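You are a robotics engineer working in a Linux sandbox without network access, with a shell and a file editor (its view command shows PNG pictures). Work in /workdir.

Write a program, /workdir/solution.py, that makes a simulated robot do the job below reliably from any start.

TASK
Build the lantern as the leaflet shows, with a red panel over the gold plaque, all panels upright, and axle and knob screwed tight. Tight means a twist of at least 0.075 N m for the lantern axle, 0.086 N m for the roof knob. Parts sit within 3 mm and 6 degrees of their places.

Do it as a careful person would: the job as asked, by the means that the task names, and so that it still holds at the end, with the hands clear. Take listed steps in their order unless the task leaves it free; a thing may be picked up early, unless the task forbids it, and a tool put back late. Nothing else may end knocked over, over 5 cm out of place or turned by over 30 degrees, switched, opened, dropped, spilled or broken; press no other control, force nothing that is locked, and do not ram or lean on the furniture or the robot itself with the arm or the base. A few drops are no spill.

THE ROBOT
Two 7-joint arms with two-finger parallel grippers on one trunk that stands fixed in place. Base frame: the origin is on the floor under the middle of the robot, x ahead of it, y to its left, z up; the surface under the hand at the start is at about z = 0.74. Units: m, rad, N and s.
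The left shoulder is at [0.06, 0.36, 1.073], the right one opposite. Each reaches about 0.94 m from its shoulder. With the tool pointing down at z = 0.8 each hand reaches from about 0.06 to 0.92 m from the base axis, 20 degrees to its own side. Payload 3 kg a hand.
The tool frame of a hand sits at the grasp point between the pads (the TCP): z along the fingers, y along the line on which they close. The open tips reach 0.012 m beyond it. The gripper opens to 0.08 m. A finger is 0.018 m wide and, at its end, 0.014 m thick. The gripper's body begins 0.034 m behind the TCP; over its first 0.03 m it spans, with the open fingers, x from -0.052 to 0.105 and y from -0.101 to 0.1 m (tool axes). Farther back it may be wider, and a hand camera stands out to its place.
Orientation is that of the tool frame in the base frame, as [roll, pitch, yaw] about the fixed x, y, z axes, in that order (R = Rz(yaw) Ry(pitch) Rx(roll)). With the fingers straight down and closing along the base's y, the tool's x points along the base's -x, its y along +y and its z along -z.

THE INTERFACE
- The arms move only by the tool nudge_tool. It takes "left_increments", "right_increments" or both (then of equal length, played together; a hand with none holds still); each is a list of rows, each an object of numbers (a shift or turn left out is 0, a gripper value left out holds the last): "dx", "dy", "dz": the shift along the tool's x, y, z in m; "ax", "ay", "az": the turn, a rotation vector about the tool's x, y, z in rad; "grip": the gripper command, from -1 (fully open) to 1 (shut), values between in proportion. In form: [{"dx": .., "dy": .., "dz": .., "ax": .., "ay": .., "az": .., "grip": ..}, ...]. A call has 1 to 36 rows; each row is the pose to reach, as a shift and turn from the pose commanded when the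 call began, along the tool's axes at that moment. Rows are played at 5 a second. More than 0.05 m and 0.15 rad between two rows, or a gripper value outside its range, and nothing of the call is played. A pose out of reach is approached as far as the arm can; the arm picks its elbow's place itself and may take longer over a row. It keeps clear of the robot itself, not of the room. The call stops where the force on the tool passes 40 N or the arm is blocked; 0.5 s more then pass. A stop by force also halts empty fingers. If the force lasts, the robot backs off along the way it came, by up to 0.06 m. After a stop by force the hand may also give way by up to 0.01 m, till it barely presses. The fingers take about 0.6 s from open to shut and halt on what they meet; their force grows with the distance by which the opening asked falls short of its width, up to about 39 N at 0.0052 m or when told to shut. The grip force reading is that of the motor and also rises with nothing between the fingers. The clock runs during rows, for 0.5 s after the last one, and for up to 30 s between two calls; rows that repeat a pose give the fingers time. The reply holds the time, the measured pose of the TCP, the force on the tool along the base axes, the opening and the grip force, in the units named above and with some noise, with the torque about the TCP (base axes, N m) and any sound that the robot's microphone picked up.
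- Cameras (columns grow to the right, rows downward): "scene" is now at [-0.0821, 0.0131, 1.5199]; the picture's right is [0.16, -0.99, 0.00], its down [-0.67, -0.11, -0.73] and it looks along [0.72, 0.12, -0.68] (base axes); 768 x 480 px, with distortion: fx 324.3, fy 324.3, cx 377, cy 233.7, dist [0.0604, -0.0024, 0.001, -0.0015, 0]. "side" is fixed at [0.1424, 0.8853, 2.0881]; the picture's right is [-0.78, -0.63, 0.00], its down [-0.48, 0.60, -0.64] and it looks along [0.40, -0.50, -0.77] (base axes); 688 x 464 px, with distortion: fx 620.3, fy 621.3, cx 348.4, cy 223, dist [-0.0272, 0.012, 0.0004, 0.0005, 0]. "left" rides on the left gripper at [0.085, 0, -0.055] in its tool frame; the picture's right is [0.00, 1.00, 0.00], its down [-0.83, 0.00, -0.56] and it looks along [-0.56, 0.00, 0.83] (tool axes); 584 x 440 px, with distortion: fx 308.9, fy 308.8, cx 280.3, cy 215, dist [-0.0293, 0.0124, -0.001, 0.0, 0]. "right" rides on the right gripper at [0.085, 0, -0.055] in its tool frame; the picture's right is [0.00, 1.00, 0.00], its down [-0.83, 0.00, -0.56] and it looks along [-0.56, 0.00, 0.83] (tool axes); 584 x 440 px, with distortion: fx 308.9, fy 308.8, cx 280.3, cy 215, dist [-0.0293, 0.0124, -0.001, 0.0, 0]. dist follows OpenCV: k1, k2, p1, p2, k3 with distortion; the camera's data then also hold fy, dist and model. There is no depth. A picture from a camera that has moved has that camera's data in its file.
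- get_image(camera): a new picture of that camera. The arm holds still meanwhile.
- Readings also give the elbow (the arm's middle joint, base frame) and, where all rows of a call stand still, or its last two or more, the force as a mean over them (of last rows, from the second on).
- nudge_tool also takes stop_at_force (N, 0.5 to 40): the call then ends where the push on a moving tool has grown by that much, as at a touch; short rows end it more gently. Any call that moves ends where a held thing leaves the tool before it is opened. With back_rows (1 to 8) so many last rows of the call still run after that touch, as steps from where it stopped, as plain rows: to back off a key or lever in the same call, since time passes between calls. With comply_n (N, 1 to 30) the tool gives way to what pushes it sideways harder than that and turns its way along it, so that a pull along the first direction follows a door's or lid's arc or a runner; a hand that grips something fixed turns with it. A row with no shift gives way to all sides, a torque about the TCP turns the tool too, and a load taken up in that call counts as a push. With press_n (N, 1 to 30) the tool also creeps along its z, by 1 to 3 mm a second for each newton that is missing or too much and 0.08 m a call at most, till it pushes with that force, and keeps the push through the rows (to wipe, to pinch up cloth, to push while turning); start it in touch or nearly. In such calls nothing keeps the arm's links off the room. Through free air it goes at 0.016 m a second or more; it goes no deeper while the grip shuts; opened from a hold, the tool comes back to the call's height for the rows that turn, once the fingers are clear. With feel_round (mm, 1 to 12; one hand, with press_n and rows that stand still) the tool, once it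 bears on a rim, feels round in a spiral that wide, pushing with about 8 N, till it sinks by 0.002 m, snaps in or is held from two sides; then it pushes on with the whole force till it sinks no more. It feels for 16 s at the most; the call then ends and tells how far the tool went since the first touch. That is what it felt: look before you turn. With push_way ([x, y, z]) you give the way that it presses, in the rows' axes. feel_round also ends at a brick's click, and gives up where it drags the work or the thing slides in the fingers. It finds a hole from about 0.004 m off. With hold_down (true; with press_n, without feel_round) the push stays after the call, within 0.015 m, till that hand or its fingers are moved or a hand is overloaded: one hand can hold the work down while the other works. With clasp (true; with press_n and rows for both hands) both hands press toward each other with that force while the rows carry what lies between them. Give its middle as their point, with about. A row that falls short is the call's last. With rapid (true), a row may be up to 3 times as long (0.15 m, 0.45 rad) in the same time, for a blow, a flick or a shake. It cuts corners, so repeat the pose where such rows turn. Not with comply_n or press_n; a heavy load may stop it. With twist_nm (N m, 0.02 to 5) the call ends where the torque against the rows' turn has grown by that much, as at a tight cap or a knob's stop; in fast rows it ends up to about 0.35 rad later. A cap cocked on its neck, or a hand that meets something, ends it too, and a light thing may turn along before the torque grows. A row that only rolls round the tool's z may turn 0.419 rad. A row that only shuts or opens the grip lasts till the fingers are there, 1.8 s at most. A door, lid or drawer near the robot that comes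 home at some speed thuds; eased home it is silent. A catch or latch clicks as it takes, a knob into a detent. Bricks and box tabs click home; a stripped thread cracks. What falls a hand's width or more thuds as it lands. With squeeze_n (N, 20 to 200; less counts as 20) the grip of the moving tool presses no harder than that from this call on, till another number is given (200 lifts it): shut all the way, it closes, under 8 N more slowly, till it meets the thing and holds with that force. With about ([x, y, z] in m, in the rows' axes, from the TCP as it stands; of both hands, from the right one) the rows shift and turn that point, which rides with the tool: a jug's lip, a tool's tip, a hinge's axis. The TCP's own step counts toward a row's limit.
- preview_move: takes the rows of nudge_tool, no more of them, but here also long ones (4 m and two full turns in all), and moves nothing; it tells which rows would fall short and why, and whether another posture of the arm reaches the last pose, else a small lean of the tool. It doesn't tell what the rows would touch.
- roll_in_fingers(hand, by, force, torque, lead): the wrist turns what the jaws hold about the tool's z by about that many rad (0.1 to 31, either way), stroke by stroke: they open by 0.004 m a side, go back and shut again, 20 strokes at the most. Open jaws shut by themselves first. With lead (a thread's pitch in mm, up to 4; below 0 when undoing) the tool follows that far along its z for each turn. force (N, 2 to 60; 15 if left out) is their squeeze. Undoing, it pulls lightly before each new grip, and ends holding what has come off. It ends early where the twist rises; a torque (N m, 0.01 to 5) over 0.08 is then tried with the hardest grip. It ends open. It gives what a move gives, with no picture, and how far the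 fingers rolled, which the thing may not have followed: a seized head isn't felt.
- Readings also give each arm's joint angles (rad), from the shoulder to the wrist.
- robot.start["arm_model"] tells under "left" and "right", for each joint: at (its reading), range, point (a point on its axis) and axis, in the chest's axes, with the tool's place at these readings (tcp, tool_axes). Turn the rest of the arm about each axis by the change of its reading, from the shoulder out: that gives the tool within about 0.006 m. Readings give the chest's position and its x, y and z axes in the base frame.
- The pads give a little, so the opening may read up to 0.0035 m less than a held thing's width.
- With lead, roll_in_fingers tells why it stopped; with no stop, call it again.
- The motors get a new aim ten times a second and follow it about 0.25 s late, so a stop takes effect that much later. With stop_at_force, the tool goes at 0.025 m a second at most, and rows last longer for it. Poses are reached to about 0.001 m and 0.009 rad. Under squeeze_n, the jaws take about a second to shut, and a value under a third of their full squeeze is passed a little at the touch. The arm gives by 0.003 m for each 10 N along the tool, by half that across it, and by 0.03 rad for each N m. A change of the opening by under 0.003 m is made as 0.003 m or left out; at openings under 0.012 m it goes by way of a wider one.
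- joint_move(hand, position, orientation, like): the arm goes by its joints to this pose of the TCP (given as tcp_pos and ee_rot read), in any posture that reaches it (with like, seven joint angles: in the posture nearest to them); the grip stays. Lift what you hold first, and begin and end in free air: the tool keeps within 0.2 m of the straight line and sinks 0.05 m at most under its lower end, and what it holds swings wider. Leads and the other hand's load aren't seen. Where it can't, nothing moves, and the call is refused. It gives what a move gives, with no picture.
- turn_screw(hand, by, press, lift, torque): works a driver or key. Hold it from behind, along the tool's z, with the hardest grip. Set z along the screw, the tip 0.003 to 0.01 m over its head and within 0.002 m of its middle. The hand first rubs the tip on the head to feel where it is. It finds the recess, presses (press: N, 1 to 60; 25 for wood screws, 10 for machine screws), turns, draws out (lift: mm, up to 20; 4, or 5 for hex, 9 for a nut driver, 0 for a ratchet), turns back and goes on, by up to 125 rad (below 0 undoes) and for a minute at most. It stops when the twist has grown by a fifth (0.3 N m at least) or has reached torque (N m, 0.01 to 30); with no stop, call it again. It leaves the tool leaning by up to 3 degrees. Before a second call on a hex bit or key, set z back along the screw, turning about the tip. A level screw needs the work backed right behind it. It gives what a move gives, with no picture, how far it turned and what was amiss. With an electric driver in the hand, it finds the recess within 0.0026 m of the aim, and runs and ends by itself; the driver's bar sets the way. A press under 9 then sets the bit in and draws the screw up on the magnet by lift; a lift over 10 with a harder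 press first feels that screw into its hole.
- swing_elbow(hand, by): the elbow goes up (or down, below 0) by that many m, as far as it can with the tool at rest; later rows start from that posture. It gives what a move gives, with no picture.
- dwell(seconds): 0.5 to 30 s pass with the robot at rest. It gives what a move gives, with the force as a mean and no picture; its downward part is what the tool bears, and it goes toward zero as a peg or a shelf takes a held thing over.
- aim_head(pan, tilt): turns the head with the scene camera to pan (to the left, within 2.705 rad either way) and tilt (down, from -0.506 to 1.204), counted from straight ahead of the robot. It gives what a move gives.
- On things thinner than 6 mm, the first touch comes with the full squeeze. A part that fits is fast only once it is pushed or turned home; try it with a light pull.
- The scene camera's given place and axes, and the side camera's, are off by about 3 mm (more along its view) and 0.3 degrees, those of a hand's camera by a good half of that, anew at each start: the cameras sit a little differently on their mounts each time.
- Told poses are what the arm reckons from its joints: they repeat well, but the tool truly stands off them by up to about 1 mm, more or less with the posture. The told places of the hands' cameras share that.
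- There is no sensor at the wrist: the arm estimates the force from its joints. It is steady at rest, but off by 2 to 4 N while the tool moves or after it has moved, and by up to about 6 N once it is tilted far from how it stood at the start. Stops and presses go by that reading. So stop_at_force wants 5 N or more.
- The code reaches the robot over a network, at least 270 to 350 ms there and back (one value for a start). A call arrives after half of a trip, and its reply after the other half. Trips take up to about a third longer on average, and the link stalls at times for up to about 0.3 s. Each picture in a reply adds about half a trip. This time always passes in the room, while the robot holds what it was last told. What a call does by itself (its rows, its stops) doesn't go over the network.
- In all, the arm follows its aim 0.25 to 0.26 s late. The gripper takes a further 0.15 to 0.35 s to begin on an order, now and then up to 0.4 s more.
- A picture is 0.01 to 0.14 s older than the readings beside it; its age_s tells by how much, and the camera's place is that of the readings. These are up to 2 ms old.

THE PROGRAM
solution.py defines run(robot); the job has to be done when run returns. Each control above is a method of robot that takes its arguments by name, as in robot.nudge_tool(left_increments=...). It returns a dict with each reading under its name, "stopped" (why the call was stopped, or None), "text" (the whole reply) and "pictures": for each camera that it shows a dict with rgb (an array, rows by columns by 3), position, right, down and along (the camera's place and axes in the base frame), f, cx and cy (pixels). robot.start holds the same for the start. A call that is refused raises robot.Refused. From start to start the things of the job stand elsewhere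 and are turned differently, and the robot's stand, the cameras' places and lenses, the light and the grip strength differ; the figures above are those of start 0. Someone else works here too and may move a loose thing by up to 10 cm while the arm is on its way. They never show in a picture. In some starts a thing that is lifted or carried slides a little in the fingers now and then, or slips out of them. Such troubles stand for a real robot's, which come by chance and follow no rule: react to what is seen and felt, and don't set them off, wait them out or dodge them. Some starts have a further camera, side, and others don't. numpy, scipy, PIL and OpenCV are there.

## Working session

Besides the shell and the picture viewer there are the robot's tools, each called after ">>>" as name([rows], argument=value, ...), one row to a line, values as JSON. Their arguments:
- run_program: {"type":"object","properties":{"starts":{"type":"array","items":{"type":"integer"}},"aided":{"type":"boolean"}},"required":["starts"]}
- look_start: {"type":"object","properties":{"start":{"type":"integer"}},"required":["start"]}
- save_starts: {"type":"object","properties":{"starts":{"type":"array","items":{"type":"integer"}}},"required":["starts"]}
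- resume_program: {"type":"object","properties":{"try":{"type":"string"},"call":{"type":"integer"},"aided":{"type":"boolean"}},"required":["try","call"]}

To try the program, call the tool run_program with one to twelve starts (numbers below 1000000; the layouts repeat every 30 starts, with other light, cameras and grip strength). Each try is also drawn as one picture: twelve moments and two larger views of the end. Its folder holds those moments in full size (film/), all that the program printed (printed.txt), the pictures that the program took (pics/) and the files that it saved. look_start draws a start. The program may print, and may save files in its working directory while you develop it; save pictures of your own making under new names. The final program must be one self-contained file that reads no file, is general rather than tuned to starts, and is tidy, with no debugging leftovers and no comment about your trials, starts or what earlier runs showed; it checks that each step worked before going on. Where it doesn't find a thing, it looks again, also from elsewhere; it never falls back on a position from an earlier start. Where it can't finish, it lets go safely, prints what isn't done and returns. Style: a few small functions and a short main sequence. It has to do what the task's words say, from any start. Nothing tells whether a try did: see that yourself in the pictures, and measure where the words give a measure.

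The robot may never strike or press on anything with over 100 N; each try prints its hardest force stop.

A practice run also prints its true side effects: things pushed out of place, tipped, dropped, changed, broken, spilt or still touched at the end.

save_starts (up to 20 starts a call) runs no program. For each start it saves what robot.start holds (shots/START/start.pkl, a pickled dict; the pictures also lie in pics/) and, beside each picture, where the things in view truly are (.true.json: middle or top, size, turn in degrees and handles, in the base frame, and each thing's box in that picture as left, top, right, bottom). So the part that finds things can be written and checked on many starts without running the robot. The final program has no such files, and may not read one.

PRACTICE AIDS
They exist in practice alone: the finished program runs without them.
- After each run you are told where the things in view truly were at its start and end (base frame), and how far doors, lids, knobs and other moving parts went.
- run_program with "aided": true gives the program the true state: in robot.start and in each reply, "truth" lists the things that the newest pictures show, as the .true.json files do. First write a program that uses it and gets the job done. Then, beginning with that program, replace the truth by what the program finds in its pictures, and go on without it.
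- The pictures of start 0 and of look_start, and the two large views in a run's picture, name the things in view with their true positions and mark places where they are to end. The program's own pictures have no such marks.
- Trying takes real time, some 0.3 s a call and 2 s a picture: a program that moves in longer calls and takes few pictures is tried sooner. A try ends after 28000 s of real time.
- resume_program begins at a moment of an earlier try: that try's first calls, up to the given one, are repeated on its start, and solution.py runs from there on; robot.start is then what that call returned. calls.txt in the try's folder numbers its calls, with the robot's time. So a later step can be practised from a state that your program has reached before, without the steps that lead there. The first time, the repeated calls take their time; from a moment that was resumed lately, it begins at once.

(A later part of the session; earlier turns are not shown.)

```bash
cd /workdir && cat src/a_head.py src/c_view.py src/d_models.py
```

```text
"""Builds the stall lantern: axle, lamp, drum, posts, red and yellow panels, roof, knob."""
import copy
from contextlib import suppress
from functools import partial

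import cv2
import numpy as np
from scipy.spatial.transform import Rotation

X, Y, Z = np.eye(3)
PI = np.pi


class Trouble(Exception):
    """A step can't be finished."""


class OutOfReach(Trouble):
    """No hand gets at a thing."""


def turn(vector):
    return Rotation.from_rotvec(vector).as_matrix()


def rotvec(matrix):
    return Rotation.from_matrix(matrix).as_rotvec()


def squared(axes):
    """These axes, free of rounding errors."""
    return turn(rotvec(axes))


def heading(angle):
    angle = np.asarray(angle, float)
    return np.stack([np.cos(angle), np.sin(angle), 0 * angle], -1)


def bearing(vector):
    return np.arctan2(vector[1], vector[0])


def wrap(angle, period=2 * PI):
    return (angle + period / 2) % period - period / 2


def norm(vector):
    return np.linalg.norm(vector, axis=-1)


def unit(vector):
    return vector / np.maximum(norm(vector), 1e-9)[..., None]


def at(point, z):
    return np.array([point[0], point[1], z])


class Pose:
    """A place p and axes R."""

    def __init__(self, p, R=np.eye(3)):
        self.p, self.R = np.array(p, float), R

    def __matmul__(self, other):
        if isinstance(other, Pose):
            return Pose(self @ other.p, self.R @ other.R)
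        return np.asarray(other) @ self.R.T + self.p

    def inverse(self):
        return Pose(-self.p @ self.R, self.R.T)

    def shifted(self, vector):
        return Pose(self.p + vector, self.R)

    @property
    def yaw(self):
        return bearing(self.R[:, 0])


class Grip(Pose):
    """The tool's pose in a part's frame, the width that the fingers meet there, and the grip's drawback."""

    def __init__(self, p, R, width, cost=0):
        super().__init__(p, R)
        self.width, self.cost, self.opening = width, cost, min(width + 0.018, 3.5 * width, 0.08)


def standing(point, yaw=0.0):
    return Pose(point, turn(yaw * Z))


def down(yaw, lean=0.0):
    """Axes of a tool that points down; at yaw 0 its camera is on the robot's side, and lean raises the camera."""
    return turn(yaw * Z) @ turn((PI + lean) * Y)


def tilt(axes):
    """The shortest turn that takes a tool from pointing down to these axes' z."""
    return unit(np.cross(axes[:, 2], Z)) * np.arccos(np.clip(-axes[2, 2], -1, 1))


def between(first, last, part):
    return Pose(first.p + part * (last.p - first.p), first.R @ turn(part * rotvec(first.R.T @ last.R)))


TABLE = 0.74
SIXTHS = np.arange(6) * PI / 3
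ROUND = np.arange(24) * PI / 12
SOCKET = 0.0855  # from the middle of the base
LEAD = 0.0015  # of both threads
FREE_AIR = 1.2
AXLE_TOP = 0.2095  # over the table, as are all heights on the lantern


# ---------------------------------------------------------------- pictures

GAMMA = 2.3


class View:
    """A picture with its camera; its colours are logarithms of the light, so shade is an offset."""

    def __init__(self, picture, shift=(0, 0, 0)):
        axes = np.array([picture[k] for k in ("right", "down", "along")]).T
        self.camera = Pose(picture["position"], squared(axes)) @ Pose(shift)
        self.focal = np.array([picture["f"], picture.get("fy", picture["f"])])
        self.centre = np.array([picture["cx"], picture["cy"]])
        self.dist = picture.get("dist", np.zeros(5))
        self.light = cv2.GaussianBlur((picture["rgb"].astype(np.float32) + 12) ** GAMMA, (0, 0), 0.7)
        self.colour = np.log(self.light) / GAMMA
        self.free = np.ones(self.colour.shape[:2], np.float32)

    def project(self, points):
        local = self.camera.inverse() @ points
        xy = np.clip(local[..., :2] / np.maximum(local[..., 2:], 1e-3), -1.6, 1.6)
        x, y, r2 = xy[..., 0], xy[..., 1], (xy ** 2).sum(-1)
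        k1, k2, p1, p2, k3 = self.dist
        xy = xy * (1 + r2 * (k1 + r2 * (k2 + r2 * k3)))[..., None]
        xy += np.stack([2 * p1 * x * y + p2 * (r2 + 2 * x * x), p1 * (r2 + 2 * y * y) + 2 * p2 * x * y], -1)
        return xy * self.focal + self.centre

    def without(self, *bodies):
        """The same view, less what these convex bodies cover."""
        other = copy.copy(self)
        other.free = self.free.copy()
        for points in bodies:
            cv2.fillConvexPoly(other.free, cv2.convexHull(self.project(points).round().astype(np.int32)), 0)
        return other


def sample(image, pixels):
    pixels = pixels.astype(np.float32)
    return cv2.remap(image, pixels[..., 0], pixels[..., 1], cv2.INTER_LINEAR)


def find_edges(view, points, tangents, contrast, reach):
    """For points on a model's edges: the normal in the picture, the edge's offset along it, its strength.

    contrast weighs the three colours so that they rise toward the right of the tangent; zeros take any edge.
    """
    pixels = view.project(points)
    along = unit(view.project(points + 1e-4 * tangents) - pixels)
    normal = along[:, ::-1] * [-1, 1]
    steps = np.arange(-reach - 1.5, reach + 1.6, 0.5)
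    line = pixels[:, None] + steps[:, None] * normal[:, None]
    light = 1 + sum(sample(view.light, line + side * along[:, None]) for side in (-1, 0, 1))
    rise = np.log(light[:, 4:] / light[:, :-4]) / (2 * GAMMA)
    rise = np.where(contrast.any(1)[:, None], np.einsum("nsc,nc->ns", rise, contrast), norm(rise) / 1.7)
    peak = (rise[:, 1:-1] >= rise[:, :-2]) & (rise[:, 1:-1] >= rise[:, 2:])
    merit = peak * np.sqrt(rise[:, 1:-1].clip(0)) * np.exp(-0.5 * (steps[3:-3] / reach) ** 2)
    best, rows = merit.argmax(1) + 1, np.arange(len(points))
    strength = np.clip(rise[rows, best] / 0.06 - 0.3, 0, 1) * (merit.max(1) > 0)
    slope = (light[:, 4:] - light[:, :-4]) / light[rows, best + 2][:, None]  # blur is even in light, not in its logarithm
    slope = np.einsum("nsc,nc->ns", slope, slope[rows, best])
    best = np.where(abs(np.arange(1, slope.shape[1] - 1) - best[:, None]) < 4, slope[:, 1:-1], -1).argmax(1) + 1
    before, top, after = (slope[rows, best + k] for k in (-1, 0, 1))
    between = np.clip(0.25 * (before - after) / np.minimum(before - 2 * top + after, -1e-9), -0.5, 0.5)
    seen = sample(view.free, line[:, [0, len(steps) // 2, -1]]).min(1) > 0.99
    return normal, steps[2:-2][best] + between, strength * seen, seen


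def fit(views, shape, pose, spread, frame=None, start=0, reaches=(12, 8, 5, 3, 2, 2)):
    """Moves a thing till its shape's edges lie on the pictures' edges; gives its pose and the share that do.

    spread is how far it may shift along and turn about the axes of frame.
    """
    frame = Pose(frame.p, squared(frame.R)) if frame else Pose(pose.p)
    inner, spread, value = frame.inverse() @ pose, np.array(spread, float), np.zeros(6) + start

    def moved(x):
        return frame @ Pose(x[:3] * spread[:3], turn(x[3:] * spread[3:])) @ inner

    for reach in reaches:
        now, near = moved(value), [moved(value + step) for step in np.eye(6) / 100]
        rows, hits, count = [], 0, 0
        for view in views:
            points, tangents, contrast = map(np.concatenate, zip(*shape(now.inverse() @ view.camera.p)))
            normal, gap, weight, seen = find_edges(view, now @ points, tangents @ now.R.T, contrast, reach)
            slopes = (view.project(np.array([other @ points for other in near])) - view.project(now @ points)) * 100
            rows.append(np.c_[(slopes * normal).sum(2).T, gap, weight])
            hits, count = hits + weight[abs(gap) < 1.2].sum(), count + seen.sum()
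        rows = np.vstack(rows)
        slopes, gap, weight, step = rows[:, :6], rows[:, 6], rows[:, 7], np.zeros(6)
        for scale in (0.6, 0.4, 0.25, 0.2):
            trust = weight / (1 + ((gap - slopes @ step) / (scale * reach)) ** 2) ** 2 / 2
            step = np.linalg.solve((slopes.T * trust) @ slopes + np.eye(6), (slopes.T * trust) @ gap - value)
        value = value + step
    return moved(value), hits / max(count, 0.4 * len(rows))


def best_of(fits):
    return max(fits, key=lambda result: result[1])


def best_fit(views, shape, pose, spread, frame=None):
    """The best of fits begun all over the spread."""
    starts = [np.zeros(6)] + [s * step for step, size in zip(np.eye(6), spread) for s in (1, -1) if size]
    tries = [fit(views, shape, pose, spread, frame, start) for start in starts]
    return best_of([tries[0], fit(views, shape, best_of(tries)[0], spread, frame, reaches=(3, 2, 2))])


# ---------------------------------------------------------------- shapes: the edges that a camera at eye sees

LIGHTER, BLUER, REDDER, ANY = np.ones(3) / 3, np.array([-0.6, 0, 0.6]), np.array([0.6, -0.6, 0]), np.zeros(3)
GOLDEN, WARMER = np.array([0, 0.6, -0.6]), np.array([0.9, 0, -0.5])


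def edge(first, last, count, contrast=ANY):
    """Samples of a straight edge: points, tangents and contrast."""
    first, last = np.array(first, float), np.array(last, float)
    points = first + ((np.arange(count) + 1) / (count + 1))[:, None] * (last - first)
    return points, np.tile(unit(last - first), (count, 1)), np.tile(contrast, (count, 1))


def arc(radius, z, count, contrast=ANY, first=0.0, last=2 * PI):
    """Samples of a level circle; seen from above, contrast rises outward."""
    angle = first + (np.arange(count) + 0.5) / count * (last - first)
    return radius * heading(angle) + z * Z, heading(angle + PI / 2), np.tile(contrast, (count, 1))


def ring(radius, z, sides=16, first=0.0):
    return radius * heading(first + np.arange(sides) * 2 * PI / sides) + z * Z


def outline(corners, count, contrast=ANY):
    return [edge(a, b, count, contrast) for a, b in zip(corners, np.roll(corners, -1, 0))]


def half_seen(eye, radius):
    return np.arccos(min(radius / norm(eye[:2]), 1))


def flanks(eye, radius, low, high, count, contrast=ANY):
    """The two outlines of an upright cylinder."""
    left, right = (radius * heading(bearing(eye) + s * half_seen(eye, radius)) for s in (-1, 1))
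    return [edge(left + high * Z, left + low * Z, count, contrast), edge(right + low * Z, right + high * Z, count, contrast)]


def near_rim(eye, radius, z, count, contrast=ANY):
    return arc(radius, z, count, contrast, bearing(eye) - half_seen(eye, radius), bearing(eye) + half_seen(eye, radius))


def far_rim(eye, radius, z, count, contrast=ANY):
    return arc(radius, z, count, contrast, bearing(eye) + half_seen(eye, radius), bearing(eye) - half_seen(eye, radius) + 2 * PI)


def silhouette(eye, points, spacing, contrast):
    """The outline of the convex body that these points span."""
    ahead = unit(points.mean(0) - eye)
    right = unit(np.cross(ahead, (0.3, 0.5, 0.8)))
    rays = points - eye
    flat = np.c_[rays @ right, rays @ np.cross(ahead, right)] / (rays @ ahead)[:, None]
    corners = points[cv2.convexHull(flat.astype(np.float32), clockwise=True, returnPoints=False)[:, 0]]
    return [edge(a, b, 1 + int(norm(b - a) / spacing), contrast) for a, b in zip(corners, np.roll(corners, -1, 0))]


def box(x, y, low, high):
    return np.array([(a * x, b * y, z) for z in (low, high) for a, b in ((1, 1), (-1, 1), (-1, -1), (1, -1))])


def base_shape(eye):
    parts = [side for a in SIXTHS for side in outline(ring(0.0112, 0.022, 3, a) + SOCKET * heading(a), 5, LIGHTER)]
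    tops, rims, feet = (outline(ring(0.1106, z, 6), 16, contrast) for z, contrast in ((0.022, BLUER), (0.022, ANY), (-0.001, BLUER)))
    for k, outward in enumerate(heading(SIXTHS + PI / 6)):
        facing = (eye @ outward - 0.0958) / eye[2]
        edges = [tops[k]] if facing < 0 else [rims[k]] + [feet[k]] * int(facing > 0.22)
        parts += edges if k else [[samples[[0, 1, 2, -3, -2, -1]] for samples in side] for side in edges]  # beside the plaque
    return parts


def axle_shape(eye):
    shoulder = [arc(0.0068, 0.041, 6, ANY, bearing(eye) + first, bearing(eye) + first + 0.75) for first in (1.6, -2.35)]
    shoulder.append(arc(0.0039, 0.0433, 14, LIGHTER, bearing(eye) - 1, bearing(eye) + 1))
    chamfer = [edge(at(0.0029 * side, 0.1875), at(0.0037 * side, 0.184), 4) for side in heading(bearing(eye) + np.array([PI, -PI]) / 2)]
    return shoulder + chamfer + flanks(eye, 0.0068, 0.012, 0.04, 4) + flanks(eye, 0.0039, 0.045, 0.185, 16) + [far_rim(eye, 0.0029, 0.1875, 14)]


def lamp_shape(eye):
    return flanks(eye, 0.027, 0, 0.02, 5) + [near_rim(eye, 0.027, 0, 16), far_rim(eye, 0.027, 0.02, 20),
                                             near_rim(eye, 0.027, 0.02, 10), arc(0.0077, 0.02, 12, LIGHTER)]


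def drum_shape(eye):
    steep = norm(eye[:2]) < 0.55 * eye[2]  # the gold bands then are too thin to show
    rims = ((0, 0), (0.07, 0)) if steep else ((0, -1), (0.0058, 1), (0.0645, -1), (0.07, 1))
    return [near_rim(eye, 0.0287, z, 14, s * GOLDEN) for z, s in rims] + flanks(eye, 0.0287, 0.005, 0.064, 10) + [far_rim(eye, 0.0287, 0.07, 14)]


def post_shape(eye):
    parts = flanks(eye, 0.0118, 0.014, 0.13, 24, LIGHTER) + [near_rim(eye, 0.0118, 0.0133, 8, LIGHTER)]
    from_above = eye[2] > 0.139 + 0.2 * norm(eye[:2])
    for groove in SIXTHS[::2]:
        ends, inner = (groove + 0.45, groove + 1.644), 0.0055 * heading(groove + PI / 3) + 0.139 * Z
        if from_above:
            parts += [arc(0.0109, 0.139, 5, ANY, *ends)] + [edge(inner, at(0.0109 * heading(a), 0.139), 3) for a in ends]
        for s in (1, -1):
            lip = 0.0118 * heading(groove + s * 0.27)
            if unit(eye[:2]) @ unit(lip[:2]) > 0.4:
                parts.append(edge(lip + 0.014 * Z, lip + 0.127 * Z, 12, s * LIGHTER))
    if not from_above:
        tenon = np.vstack([ring(0.0066, 0, 3), ring(0.0098, 0.002, 3), ring(0.0098, 0.012, 3)])
        parts += silhouette(eye, tenon, 0.0015, ANY) + flanks(eye, 0.0118, 0.128, 0.138, 8, LIGHTER)
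    return parts


PANEL_BODY = box(0.0375, 0.0025, 0, 0.123)
PANEL_ENDS = [edge((x, -0.0025, 0.123), (x, 0.0025, 0.123), 10) for x in (-0.0375, 0.0375)]


def panel_shape(eye, contrast, held=False):
    """Seen edge on, only short edges tell where a panel is along its width: the ends of its top and, if held, its foot."""
    if not (abs(eye[1]) < 0.04 < abs(eye[0]) and eye[2] > 0.123):
        return silhouette(eye, PANEL_BODY, 0.005, contrast)
    x, y = np.sign(eye[0]) * np.array([0.0375, 0.002])
    sides = silhouette(eye, PANEL_BODY, 0.005, ANY if held else -WARMER)
    foot = [edge((x, y, 0.004), (x, -y, 0.004), 20, WARMER)]
    return [[samples[side[0][:, 2] > 0.02] for samples in side] for side in sides] + PANEL_ENDS + foot * held


def seated_panel_shape(eye):
    return [edge((-0.03, y, 0.123), (0.03, y, 0.123), 20) for y in (-0.0025, 0.0025)] + PANEL_ENDS * int(abs(eye[1]) < 0.04)


def roof_shape(eye):
    ribs = [edge(at(0.025 * heading(a), 0.0344) + side, at(0.1 * heading(a), 0.0171) + side, 8, s * LIGHTER)
            for a in SIXTHS for s in (1, -1) for side in [s * 0.0009 * heading(a + PI / 2)]]
    return ribs + outline(ring(0.112, 0.0125, 6), 12, -REDDER) + [arc(0.0046, 0.0548, 10, LIGHTER), arc(0.015, 0.0548, 20)]


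KNOB_BODY = np.vstack([ring(r, z, 24) for r, z in ((0.0127, 0), (0.0128, 0.0178), (0.0113, 0.0237), (0.0031, 0.0321))])


def knob_shape(eye):
    """Its rim mirrors what is behind it, so the gold fades short of the outline."""
    return silhouette(eye, KNOB_BODY, 0.004, -GOLDEN) + silhouette(eye, KNOB_BODY, 0.004, ANY)


def block_shape(eye):
    return outline(box(0.056, 0.1335, 0.02, 0.02)[:4], 20, BLUER)


def comb_shape(eye):
    return silhouette(eye, box(0.1, 0.069, 0, 0.008), 0.008, BLUER)


def tip_shape(eye, low):
    """The axle from this height up."""
    return flanks(eye, 0.0039, low, 0.185, 16) + [arc(0.0031, 0.1873, 12)] + [near_rim(eye, 0.0039, 0.17, 14, -LIGHTER)] * (low < 0.17)


def group(*members):
    """One shape made of several, each given with its pose."""
    return lambda eye: [(pose @ points, tangents @ pose.R.T, contrast) for shape, pose in members
                        for points, tangents, contrast in shape(pose.inverse() @ eye)]


def pads_shape(eye):
    """The dark pads of the open fingers, in the tool frame."""
    parts = []
    for s in (1, -1):
        parts += [edge((0.0085, s * 0.0495, 0.0096), (0.0085, s * 0.0495, -0.0058), 16, -s * LIGHTER),
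                  edge((0.0085, s * 0.0481, -0.0058), (-0.0081, s * 0.0481, -0.0058), 14, -s * LIGHTER),
                  edge((0.0085, s * 0.042, 0.0096), (0.0085, s * 0.0495, 0.0096), 8, -s * LIGHTER),
                  edge((-0.0081, s * 0.0481, -0.0058), (-0.0081, s * 0.042, -0.0058), 8, -s * LIGHTER)]
    return parts
```

```bash
cd /workdir && cat src/e_search.py src/f_hand.py
```

```text
# ---------------------------------------------------------------- finding things by their colours

# red less green, blue less green and green, all counted from the table's colour, and how much each varies
COLOURS = dict(table=((0, 0, -0.15), (0.055, 0.055, 0.22)), white=((0.16, -0.13, 0.25), (0.06, 0.06, 0.25)),
               wood=((0.55, -0.21, -1.35), (0.19, 0.11, 0.55)), red=((1.15, -0.2, -1.1), (0.27, 0.12, 0.6)),
               tan=((0.36, -0.47, -0.45), (0.09, 0.09, 0.45)), gold=((0.36, -0.92, -0.4), (0.14, 0.22, 0.55)),
               teal=((-0.4, -0.2, -0.6), (0.16, 0.12, 0.5)))
CELL = 0.004
GRID = np.stack(np.meshgrid(np.arange(0.3, 1.25, CELL), np.arange(-0.85, 0.85, CELL), [0], indexing="ij"), -1)[:, :, 0]


def classify(view):
    """For each of the colours, the pixels that have it."""
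    pixels = view.project(GRID[50:175:2, 30:-30:2] + TABLE * Z)
    seen = sample(view.colour, pixels)[sample(view.free, pixels) > 0.99]
    blue = seen @ BLUER
    red, green, blue = cv2.split(view.colour - np.median(seen[blue > np.percentile(blue, 90) - 0.12], 0).astype(np.float32))
    tone = np.dstack([red - green, blue - green, green])
    gaps = np.array([norm((tone - middle) / spread) for middle, spread in COLOURS.values()])
    return {name: ((gap <= gaps.min(0)) & (gap < 3.5)) * view.free for name, gap in zip(COLOURS, gaps)}


class Map:
    """What colours several views give to the points over the table."""

    def __init__(self, views):
        self.views, self.classes, self.layers = views, [classify(view) for view in views], {}

    def hide(self, bodies):
        self.views, self.layers = [view.without(*bodies) for view in self.views], {}

    def look_up(self, colour, points):
        """For each view, whether the points show the colour, and its say in that."""
        pixels = [view.project(points) for view in self.views]
        say = [sample(view.free, p) / (0.05 + norm(points - view.camera.p) ** 2) for view, p in zip(self.views, pixels)]
        return np.array([sample(classes[colour], p) for classes, p in zip(self.classes, pixels)]), np.array(say)

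    def share(self, colour, points):
        shows, say = self.look_up(colour, points)
        return (shows * say).sum(0) / (say.sum(0) + 0.05)

    def layer(self, colour, z):
        if (colour, z) not in self.layers:
            self.layers[colour, z] = np.pad(self.share(colour, GRID + z * Z), 80).astype(np.float32)
        return self.layers[colour, z]

    def search(self, probes, yaws, allowed=1):
        """The pose on the table at which the probes (colour, points, weight) agree best, and how well."""
        best, (rows, columns) = (-1, None), GRID.shape[:2]
        for yaw in yaws:
            score = np.zeros((rows, columns), np.float32)
            for colour, points, weight in probes:
                cells = ((standing((0, 0, 0), yaw) @ points)[:, :2] / CELL).round().astype(int) + 80
                for (i, j), z in zip(cells, points[:, 2]):
                    score += self.layer(colour, TABLE + z)[i:i + rows, j:j + columns] * np.float32(weight / len(points))
            score = cv2.GaussianBlur(score, (0, 0), 0.8) * allowed
            if score.max() > best[0]:
                best = score.max(), standing(GRID.reshape(-1, 3)[score.argmax()] + TABLE * Z, yaw)
        return best[1], best[0]


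def lattice(xs, ys, zs):
    return np.array([(x, y, z) for x in xs for y in ys for z in zs], float)


def rim(x, y, z):
    return np.array([(a * x, b * y, z) for a in np.linspace(-1, 1, 5) for b in np.linspace(-1, 1, 5) if max(abs(a), abs(b)) == 1])


def hexagon(radius, z):
    return np.vstack([ring(radius, z, 6), ring(radius * 0.866, z, 6, PI / 6)])


POST_SLOTS = lattice((-0.033, 0.033), (-0.0425, 0.0325, 0.1075), [0.008])
AXLE_SLOT = np.array([-0.0225, -0.1075, 0.02])
RED_SLOTS, YELLOW_SLOTS = (lattice([x], (-0.052, 0, 0.052), [0.008]) for x in (-0.055, 0.055))
CIRCLE, SIXTH = np.arange(72) * PI / 36, np.arange(12) * PI / 36
LOOKS = dict(  # probes, the yaws to try, the least agreement
    base=([("wood", np.vstack([hexagon(0.1, 0.02), hexagon(0.06, 0.02)]), 0.6), ("table", hexagon(0.13, 0.02), 0.4)], SIXTH, 0.7),
    roof=([("red", np.vstack([ring(0.088, 0.02, 6, PI / 6), ring(0.098, 0.02, 6, 0.12), ring(0.05, 0.02, 6, PI / 6)]), 0.6),
           ("table", hexagon(0.128, 0.02), 0.4)], SIXTH, 0.6),
    block=([("tan", rim(0.048, 0.125, 0.02), 0.57), ("table", rim(0.068, 0.146, 0.02), 0.43)], CIRCLE, 0.65),
    comb=([("tan", rim(0.094, 0.062, 0.02), 0.4), ("table", rim(0.115, 0.085, 0.02), 0.6)], CIRCLE, 0.5),
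    leaflet=([("white", np.vstack([lattice([z / 2], np.linspace(-0.2, 0.2, 9), [z]) for z in (0.02, 0.125)]), 0.4),
              ("table", lattice([-0.02], np.linspace(-0.2, 0.2, 9), [0]), 0.3),
              ("table", lattice((0.02, 0.05), (-0.25, 0.25), [0]), 0.3)], np.arange(-2, 3) * PI / 36, 0.5),
    drum=([("teal", ring(0.022, 0.035, 8), 0.4), ("gold", ring(0.017, 0.07, 12), 0.3), ("teal", ring(0.02, 0.07, 12), 0.3)], [0], 0.35),
    lamp=([("white", ring(0.019, 0.02, 12), 0.6), ("table", ring(0.042, 0.02, 12), 0.4)], [0], 0.68),
    knob=([("gold", ring(0.005, 0.02, 6), 0.6), ("table", ring(0.028, 0.02, 12), 0.4)], [0], 0.6))


def plain_mark(colour, chart, pose):
    """A panel is plain at its top and has a wavy band at its foot."""
    return chart.share(colour, (pose @ lattice(np.linspace(-0.024, 0.024, 9), [0], [0.111]))[None]).mean()


def vanes_mark(chart, pose):
    """The drum has vanes at its top and is plain at its foot."""
    shows, say = chart.look_up("teal", (pose @ ring(0.017, 0.07))[None])
    facing = [(pose.inverse() @ view.camera.p)[2] > 0.09 for view in chart.views]
    return 2 * ((0.55 - shows) * say)[facing].sum() / (say.sum() + 0.05)


def blotches(view, colour):
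    """The pixels of a colour with the print that it encloses; steel, which mirrors the table, shows as thin lines."""
    classes = classify(view)
    if colour == "steel":
        grey = (45 * view.colour.mean(2)).astype(np.uint8)
        thin = cv2.absdiff(grey, cv2.medianBlur(grey, 2 * int(4 / (view.camera.p[2] - TABLE)) + 1)) > 3
        return thin * view.free * (sum(classes[name] for name in ("wood", "tan", "gold")) == 0)
    shows = classes[colour].astype(np.uint8)
    return cv2.drawContours(shows, cv2.findContours(shows, cv2.RETR_EXTERNAL, cv2.CHAIN_APPROX_SIMPLE)[0], -1, 1, -1)


def covered(clues, pixels):
    """The sum of the clues within the outline of these pixels."""
    corners = cv2.convexHull(pixels.round().astype(np.int32))
    low, high = corners.min((0, 1)).clip(0), corners.max((0, 1)).clip(0) + 1
    patch = clues[low[1]:high[1], low[0]:high[0]]
    return patch[cv2.fillConvexPoly(np.zeros(patch.shape, np.uint8), corners - low, 1) > 0].sum() if patch.size else 0


def hunt(views, clues, part, places):
    """The pose near one of these places at which a part's outline covers the most clues, by random trial."""
    dice, points = np.random.default_rng(0), np.vstack(part.bodies) - part.middle

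    def score(p, turns):
        bodies = p[:, None] + points @ turns.transpose(0, 2, 1)
        shows = [[covered(clue, pixels) for pixels in view.project(bodies)] for view, clue in zip(views, clues)]
        float_height = bodies[..., 2].min(1) - TABLE
        return [view.camera.p[2] - TABLE for view in views] @ np.array(shows) - 1e3 * np.maximum(float_height, -100 * float_height)
    turns = turn(dice.uniform(0, 2 * PI, (2000, 1)) * Z) @ turn(PI / 2 * np.array([X, Y, X, 0 * Z] * 500))
    p = places[dice.integers(len(places), size=2000)] + dice.normal(0, 0.015, (2000, 3))
    p[:, 2] = TABLE - (points @ turns.transpose(0, 2, 1))[..., 2].min(1) + dice.exponential(0.01, 2000)
    scores = score(p, turns)
    for size, count in zip(np.geomspace(1, 0.05, 30), np.geomspace(60, 4, 30).astype(int)):
        parents = np.argsort(-scores)[:count].repeat(400 // count)
        jumps = dice.normal(0, size, (len(parents), 6)) * dice.uniform(0.1, 1, (len(parents), 1))
        jumps[::400 // count] = 0
        p, turns = p[parents] + 0.012 * jumps[:, :3], turn(0.3 * jumps[:, 3:]) @ turns[parents]
        scores = score(p, turns)
        best = scores.reshape(count, -1).argmax(1) + 400 // count * np.arange(count)
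        p, turns, scores = p[best], turns[best], scores[best]
    return Pose(p[scores.argmax()], turns[scores.argmax()]) @ Pose(-part.middle)


# ---------------------------------------------------------------- a hand

def finger(opening, side):
    sections = (0.009, 0.014, 0.012), (0.01, 0.017, -0.011), (0.011, 0.028, -0.036)
    return np.array([(s * x, side * (opening / 2 + y), z) for s in (1, -1) for x, thick, z in sections for y in (0, thick)])


BALL = np.vstack([ring(np.sin(a), -np.cos(a), 1 + int(20 * np.sin(a))) for a in np.linspace(0, 1.8, 7)])
GRIPPER = np.vstack([lattice(np.linspace(-0.02, 0.02, 4), np.linspace(-0.1, 0.1, 16), [-0.036]),
                     lattice((-0.03, 0.03), np.linspace(-0.1, 0.1, 14), (-0.055, -0.08, -0.11)),
                     lattice((-0.052, -0.04), (-0.016, 0, 0.016), (-0.046, -0.066, -0.086)),
                     [(x, y, z) for y in (-0.0125, 0, 0.0125) for x, z in
                      ((0.09, -0.052), (0.107, -0.072), (0.073, -0.063), (0.058, -0.075), (0.043, -0.085))]])


class Hand:
    def __init__(self, robot, name):
        self.robot, self.name, self.side = robot, name, 1 if name == "left" else -1
        self.shoulder = np.array([0.06, 0.36 * self.side, 1.073])
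        self.aside = Pose((0.42, 0.5 * self.side, 1.12), down(0))
        self.held = self.hold = self.grip = None  # the part in the fingers, its pose in the tool frame, the grip on it
        self.read(robot.start)
        self.aim, self.failed_aims = self.pose, []
        view = View(robot.start["pictures"][name])
        self.mount = self.pose.inverse() @ view.camera
        pads, _ = best_fit([view], pads_shape, self.pose, [0.003] * 3 + [0] * 3, self.pose)
        self.camera_error = (self.pose.p - pads.p) @ view.camera.R

    def read(self, reply):
        self.pose = Pose(reply[self.name + "_tcp_pos"], Rotation.from_euler("xyz", reply[self.name + "_ee_rot"]).as_matrix())
        self.opening = reply[self.name + "_opening"]
        self.angles = list(reply[self.name + "_joint angles"])
        return reply

    def look(self):
        picture = self.robot.get_image(camera=self.name)["pictures"][self.name]
        self.pose = View(picture).camera @ self.mount.inverse()
        return View(picture, self.camera_error)

    @property
    def bodies(self):
        """The fingers, the gripper's body and the camera, in the tool frame."""
        return [finger(self.opening, 1), finger(self.opening, -1),
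                box(0.025, 0.1, -0.036, -0.15), box(0.052, 0.04, -0.046, -0.2), box(0.054, 0.014, -0.05, -0.09) + 0.054 * X]

    def hiding(self):
        """The bodies that ride in front of the hand's camera."""
        return [self.pose @ body for body in self.bodies[:2] + ([self.hold @ b for b in self.held.bodies] if self.held else [])]

    def twist(self, tool, near=None):
        """How far the wrist is turned at this pose of the tool."""
        near = -self.side * PI / 4 if near is None else near
        return near + wrap(bearing(tool.R[:, 1]) - PI / 2 - bearing(tool.p - self.shoulder) - near)

    def joints(self, tool):
        """The places of the last two joints."""
        last = tool @ (0, 0, -0.207)
        outward = np.cross(np.cross(tool.R[:, 2], last - self.shoulder), tool.R[:, 2])
        return last, last - 0.088 * unit(outward)

    def stretch(self, tool):
        return norm(self.joints(tool)[1] - self.shoulder)

    def bend(self, tool):
        """The sine of the wrist's bend toward the robot; it bends only a little the other way."""
        line = self.joints(tool)[1] - self.shoulder
        upper, fore, length = 0.3266, 0.3928, norm(line)
        pitch = np.arccos(line[2] / length) + np.arccos(min((length ** 2 + fore ** 2 - upper ** 2) / (2 * length * fore), 1)) + 0.212
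        return tool.R[:, 2] @ (np.cos(pitch) * heading(bearing(line)) - np.sin(pitch) * Z)

    def wrist(self, tool):
        """Points on the underside of the wrist."""
        last, before = self.joints(tool)
        forearm = before + 0.09 * unit(self.shoulder + 0.3 * Z - before)
        balls = (tool @ (0, 0, -0.14), 0.05), (last, 0.062), (before, 0.068), (forearm, 0.068)
        return np.vstack([middle + radius * BALL for middle, radius in balls])

    def body(self, tool, opening):
        """Points on the underside of the fingers, the gripper and the wrist."""
        return [tool @ np.vstack([finger(opening, 1), finger(opening, -1)]), tool @ GRIPPER, self.wrist(tool)]

    def failure(self, what):
        """Notes that the last aim was a bad one."""
        self.failed_aims.append(self.aim)
        return Trouble(f"the {self.name} hand {what}")

    def nudge(self, rows, **options):
        reply = self.read(self.robot.nudge_tool(**{self.name + "_increments": rows}, **options))
        stopped = reply["stopped"] or ""
        if self.held and (self.opening < self.grip.width / 2 or "left the tool" in stopped):
            raise Trouble(f"the {self.held.name} has slipped out of the fingers")
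        if stopped and not ("press_n" in options or "stop_at_force" in options and "changed by" in stopped):
            raise self.failure(stopped)
        return stopped

    def move(self, *poses, opening=None, pace=0.045, **options):
        """Goes through these poses of the tool; tells why it stopped short, if it did."""
        poses, grip = list(poses), {} if opening is None else {"grip": float(1 - min(opening, 0.08) / 0.04)}
        self.aim = poses[-1]
        for _ in range(6):
            rows, last = [], self.pose
            while poses and len(rows) < 35:
                count = int(max(norm(poses[0].p - last.p) / pace, norm(rotvec(last.R.T @ poses[0].R)) / 0.135)) + 1
                last = between(last, poses[0], 1 / count)
                step = self.pose.inverse() @ last
                rows.append(dict(zip(("dx", "dy", "dz", "ax", "ay", "az"), np.r_[step.p, rotvec(step.R)].tolist()), **grip))
                if count == 1:
                    poses.pop(0)
                if norm(rotvec(step.R)) > 2.9:
                    break
            stopped = self.nudge(rows, **options)
            if stopped or not poses:
                return stopped
        raise self.failure("doesn't get on")

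    def touch(self, goal, force=6):
        """Creeps toward goal; tells if it met something."""
        return self.move(goal, pace=0.0013, stop_at_force=force)

    def way_to(self, goal, count, detour=0.0):
        """Poses from here to goal, with the wrist turning within its range; detour bends the way to one side."""
        swing = (self.twist(goal) + bearing(goal.p - self.shoulder)
                 - self.twist(self.pose, self.side * self.angles[6]) - bearing(self.pose.p - self.shoulder))
        way, first, last = goal.p - self.pose.p, tilt(self.pose.R), tilt(goal.R)
        return [Pose(self.pose.p + part * way + np.sin(PI * part) * detour * np.cross(Z, way),
                     turn(first + part * (last - first)) @ turn(part * swing * Z) @ turn(-first) @ self.pose.R)
                for part in np.linspace(0, 1, count)]

    def is_at(self, goal):
        return norm(self.pose.p - goal.p) < 0.015 and norm(rotvec(self.pose.R.T @ goal.R)) < 0.1

    def swing_over(self, goal):
        """Rises to free air and goes by the joints to an easy posture over goal."""
        start, end = (self.within_reach(Pose(at(pose.p, max(pose.p[2], FREE_AIR)), pose.R)) for pose in (self.pose, goal))
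        self.move(start)
        easy = [-self.side * bearing(goal.p - self.shoulder), 0, 0, 1.8, 0, 1.1, self.side * self.twist(goal)]
        with suppress(self.robot.Refused):
            self.read(self.robot.joint_move(hand=self.name, position=end.p.tolist(), like=[float(angle) for angle in easy],
                                            orientation=Rotation.from_matrix(end.R).as_euler("xyz").tolist()))

    def follow(self, way, goal, cramp=2.2, **options):
        """Rises to the way, follows it and goes down to goal; an arm that sticks or winds up beyond cramp is unwound."""
        way = [self.within_reach(pose) for pose in way]
        clear = [self.pose.shifted(0.025 * Z)] if way[0].p[2] > self.pose.p[2] + 0.03 else []
        self.move(*clear, *way, goal, **options)
        if not self.is_at(goal) or max(map(abs, self.angles[0:5:2])) > cramp:
            self.swing_over(goal)
            self.move(way[-1], way[-1], goal, **options)
        if not self.is_at(goal):
            raise self.failure(f"doesn't reach {goal.p.round(2)}")

    def travel(self, goal, height, **options):
        self.follow([Pose(at(pose.p, max(height, pose.p[2])), pose.R) for pose in self.way_to(goal, 4)], goal, **options)

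    def go_aside(self):
        self.travel(self.aside, self.aside.p[2], cramp=1)

    def within_reach(self, tool):
        while self.stretch(tool) > 0.714:
            tool = tool.shifted(0.002 * unit(at(self.shoulder - tool.p, 0)))
        return tool

    def settle(self, tool, slack, point=(0, 0, 0)):
        """Brings a point of the tool frame to just where this pose puts it; small steps come out best from above."""
        for _ in range(7):
            error = tool @ point - self.pose @ point
            if norm(error) > 0.004 or norm(rotvec(self.pose.R.T @ tool.R)) > 0.015:
                self.move(tool)
            elif norm(error * (1, 1, 0.2)) > slack:
                self.move(self.pose.shifted(0.7 * error + 0.004 * Z), self.pose.shifted(0.7 * error))

    def open(self, opening):
        self.held = None
        self.nudge([{"grip": float(1 - min(opening, 0.08) / 0.04)}])

    def shut(self, force=200):
        self.nudge([{"grip": 1.0}], squeeze_n=force)

    def carrying(self, pose):
        """The pose of the tool that has the held part at this pose."""
        return pose @ self.hold.inverse()
```

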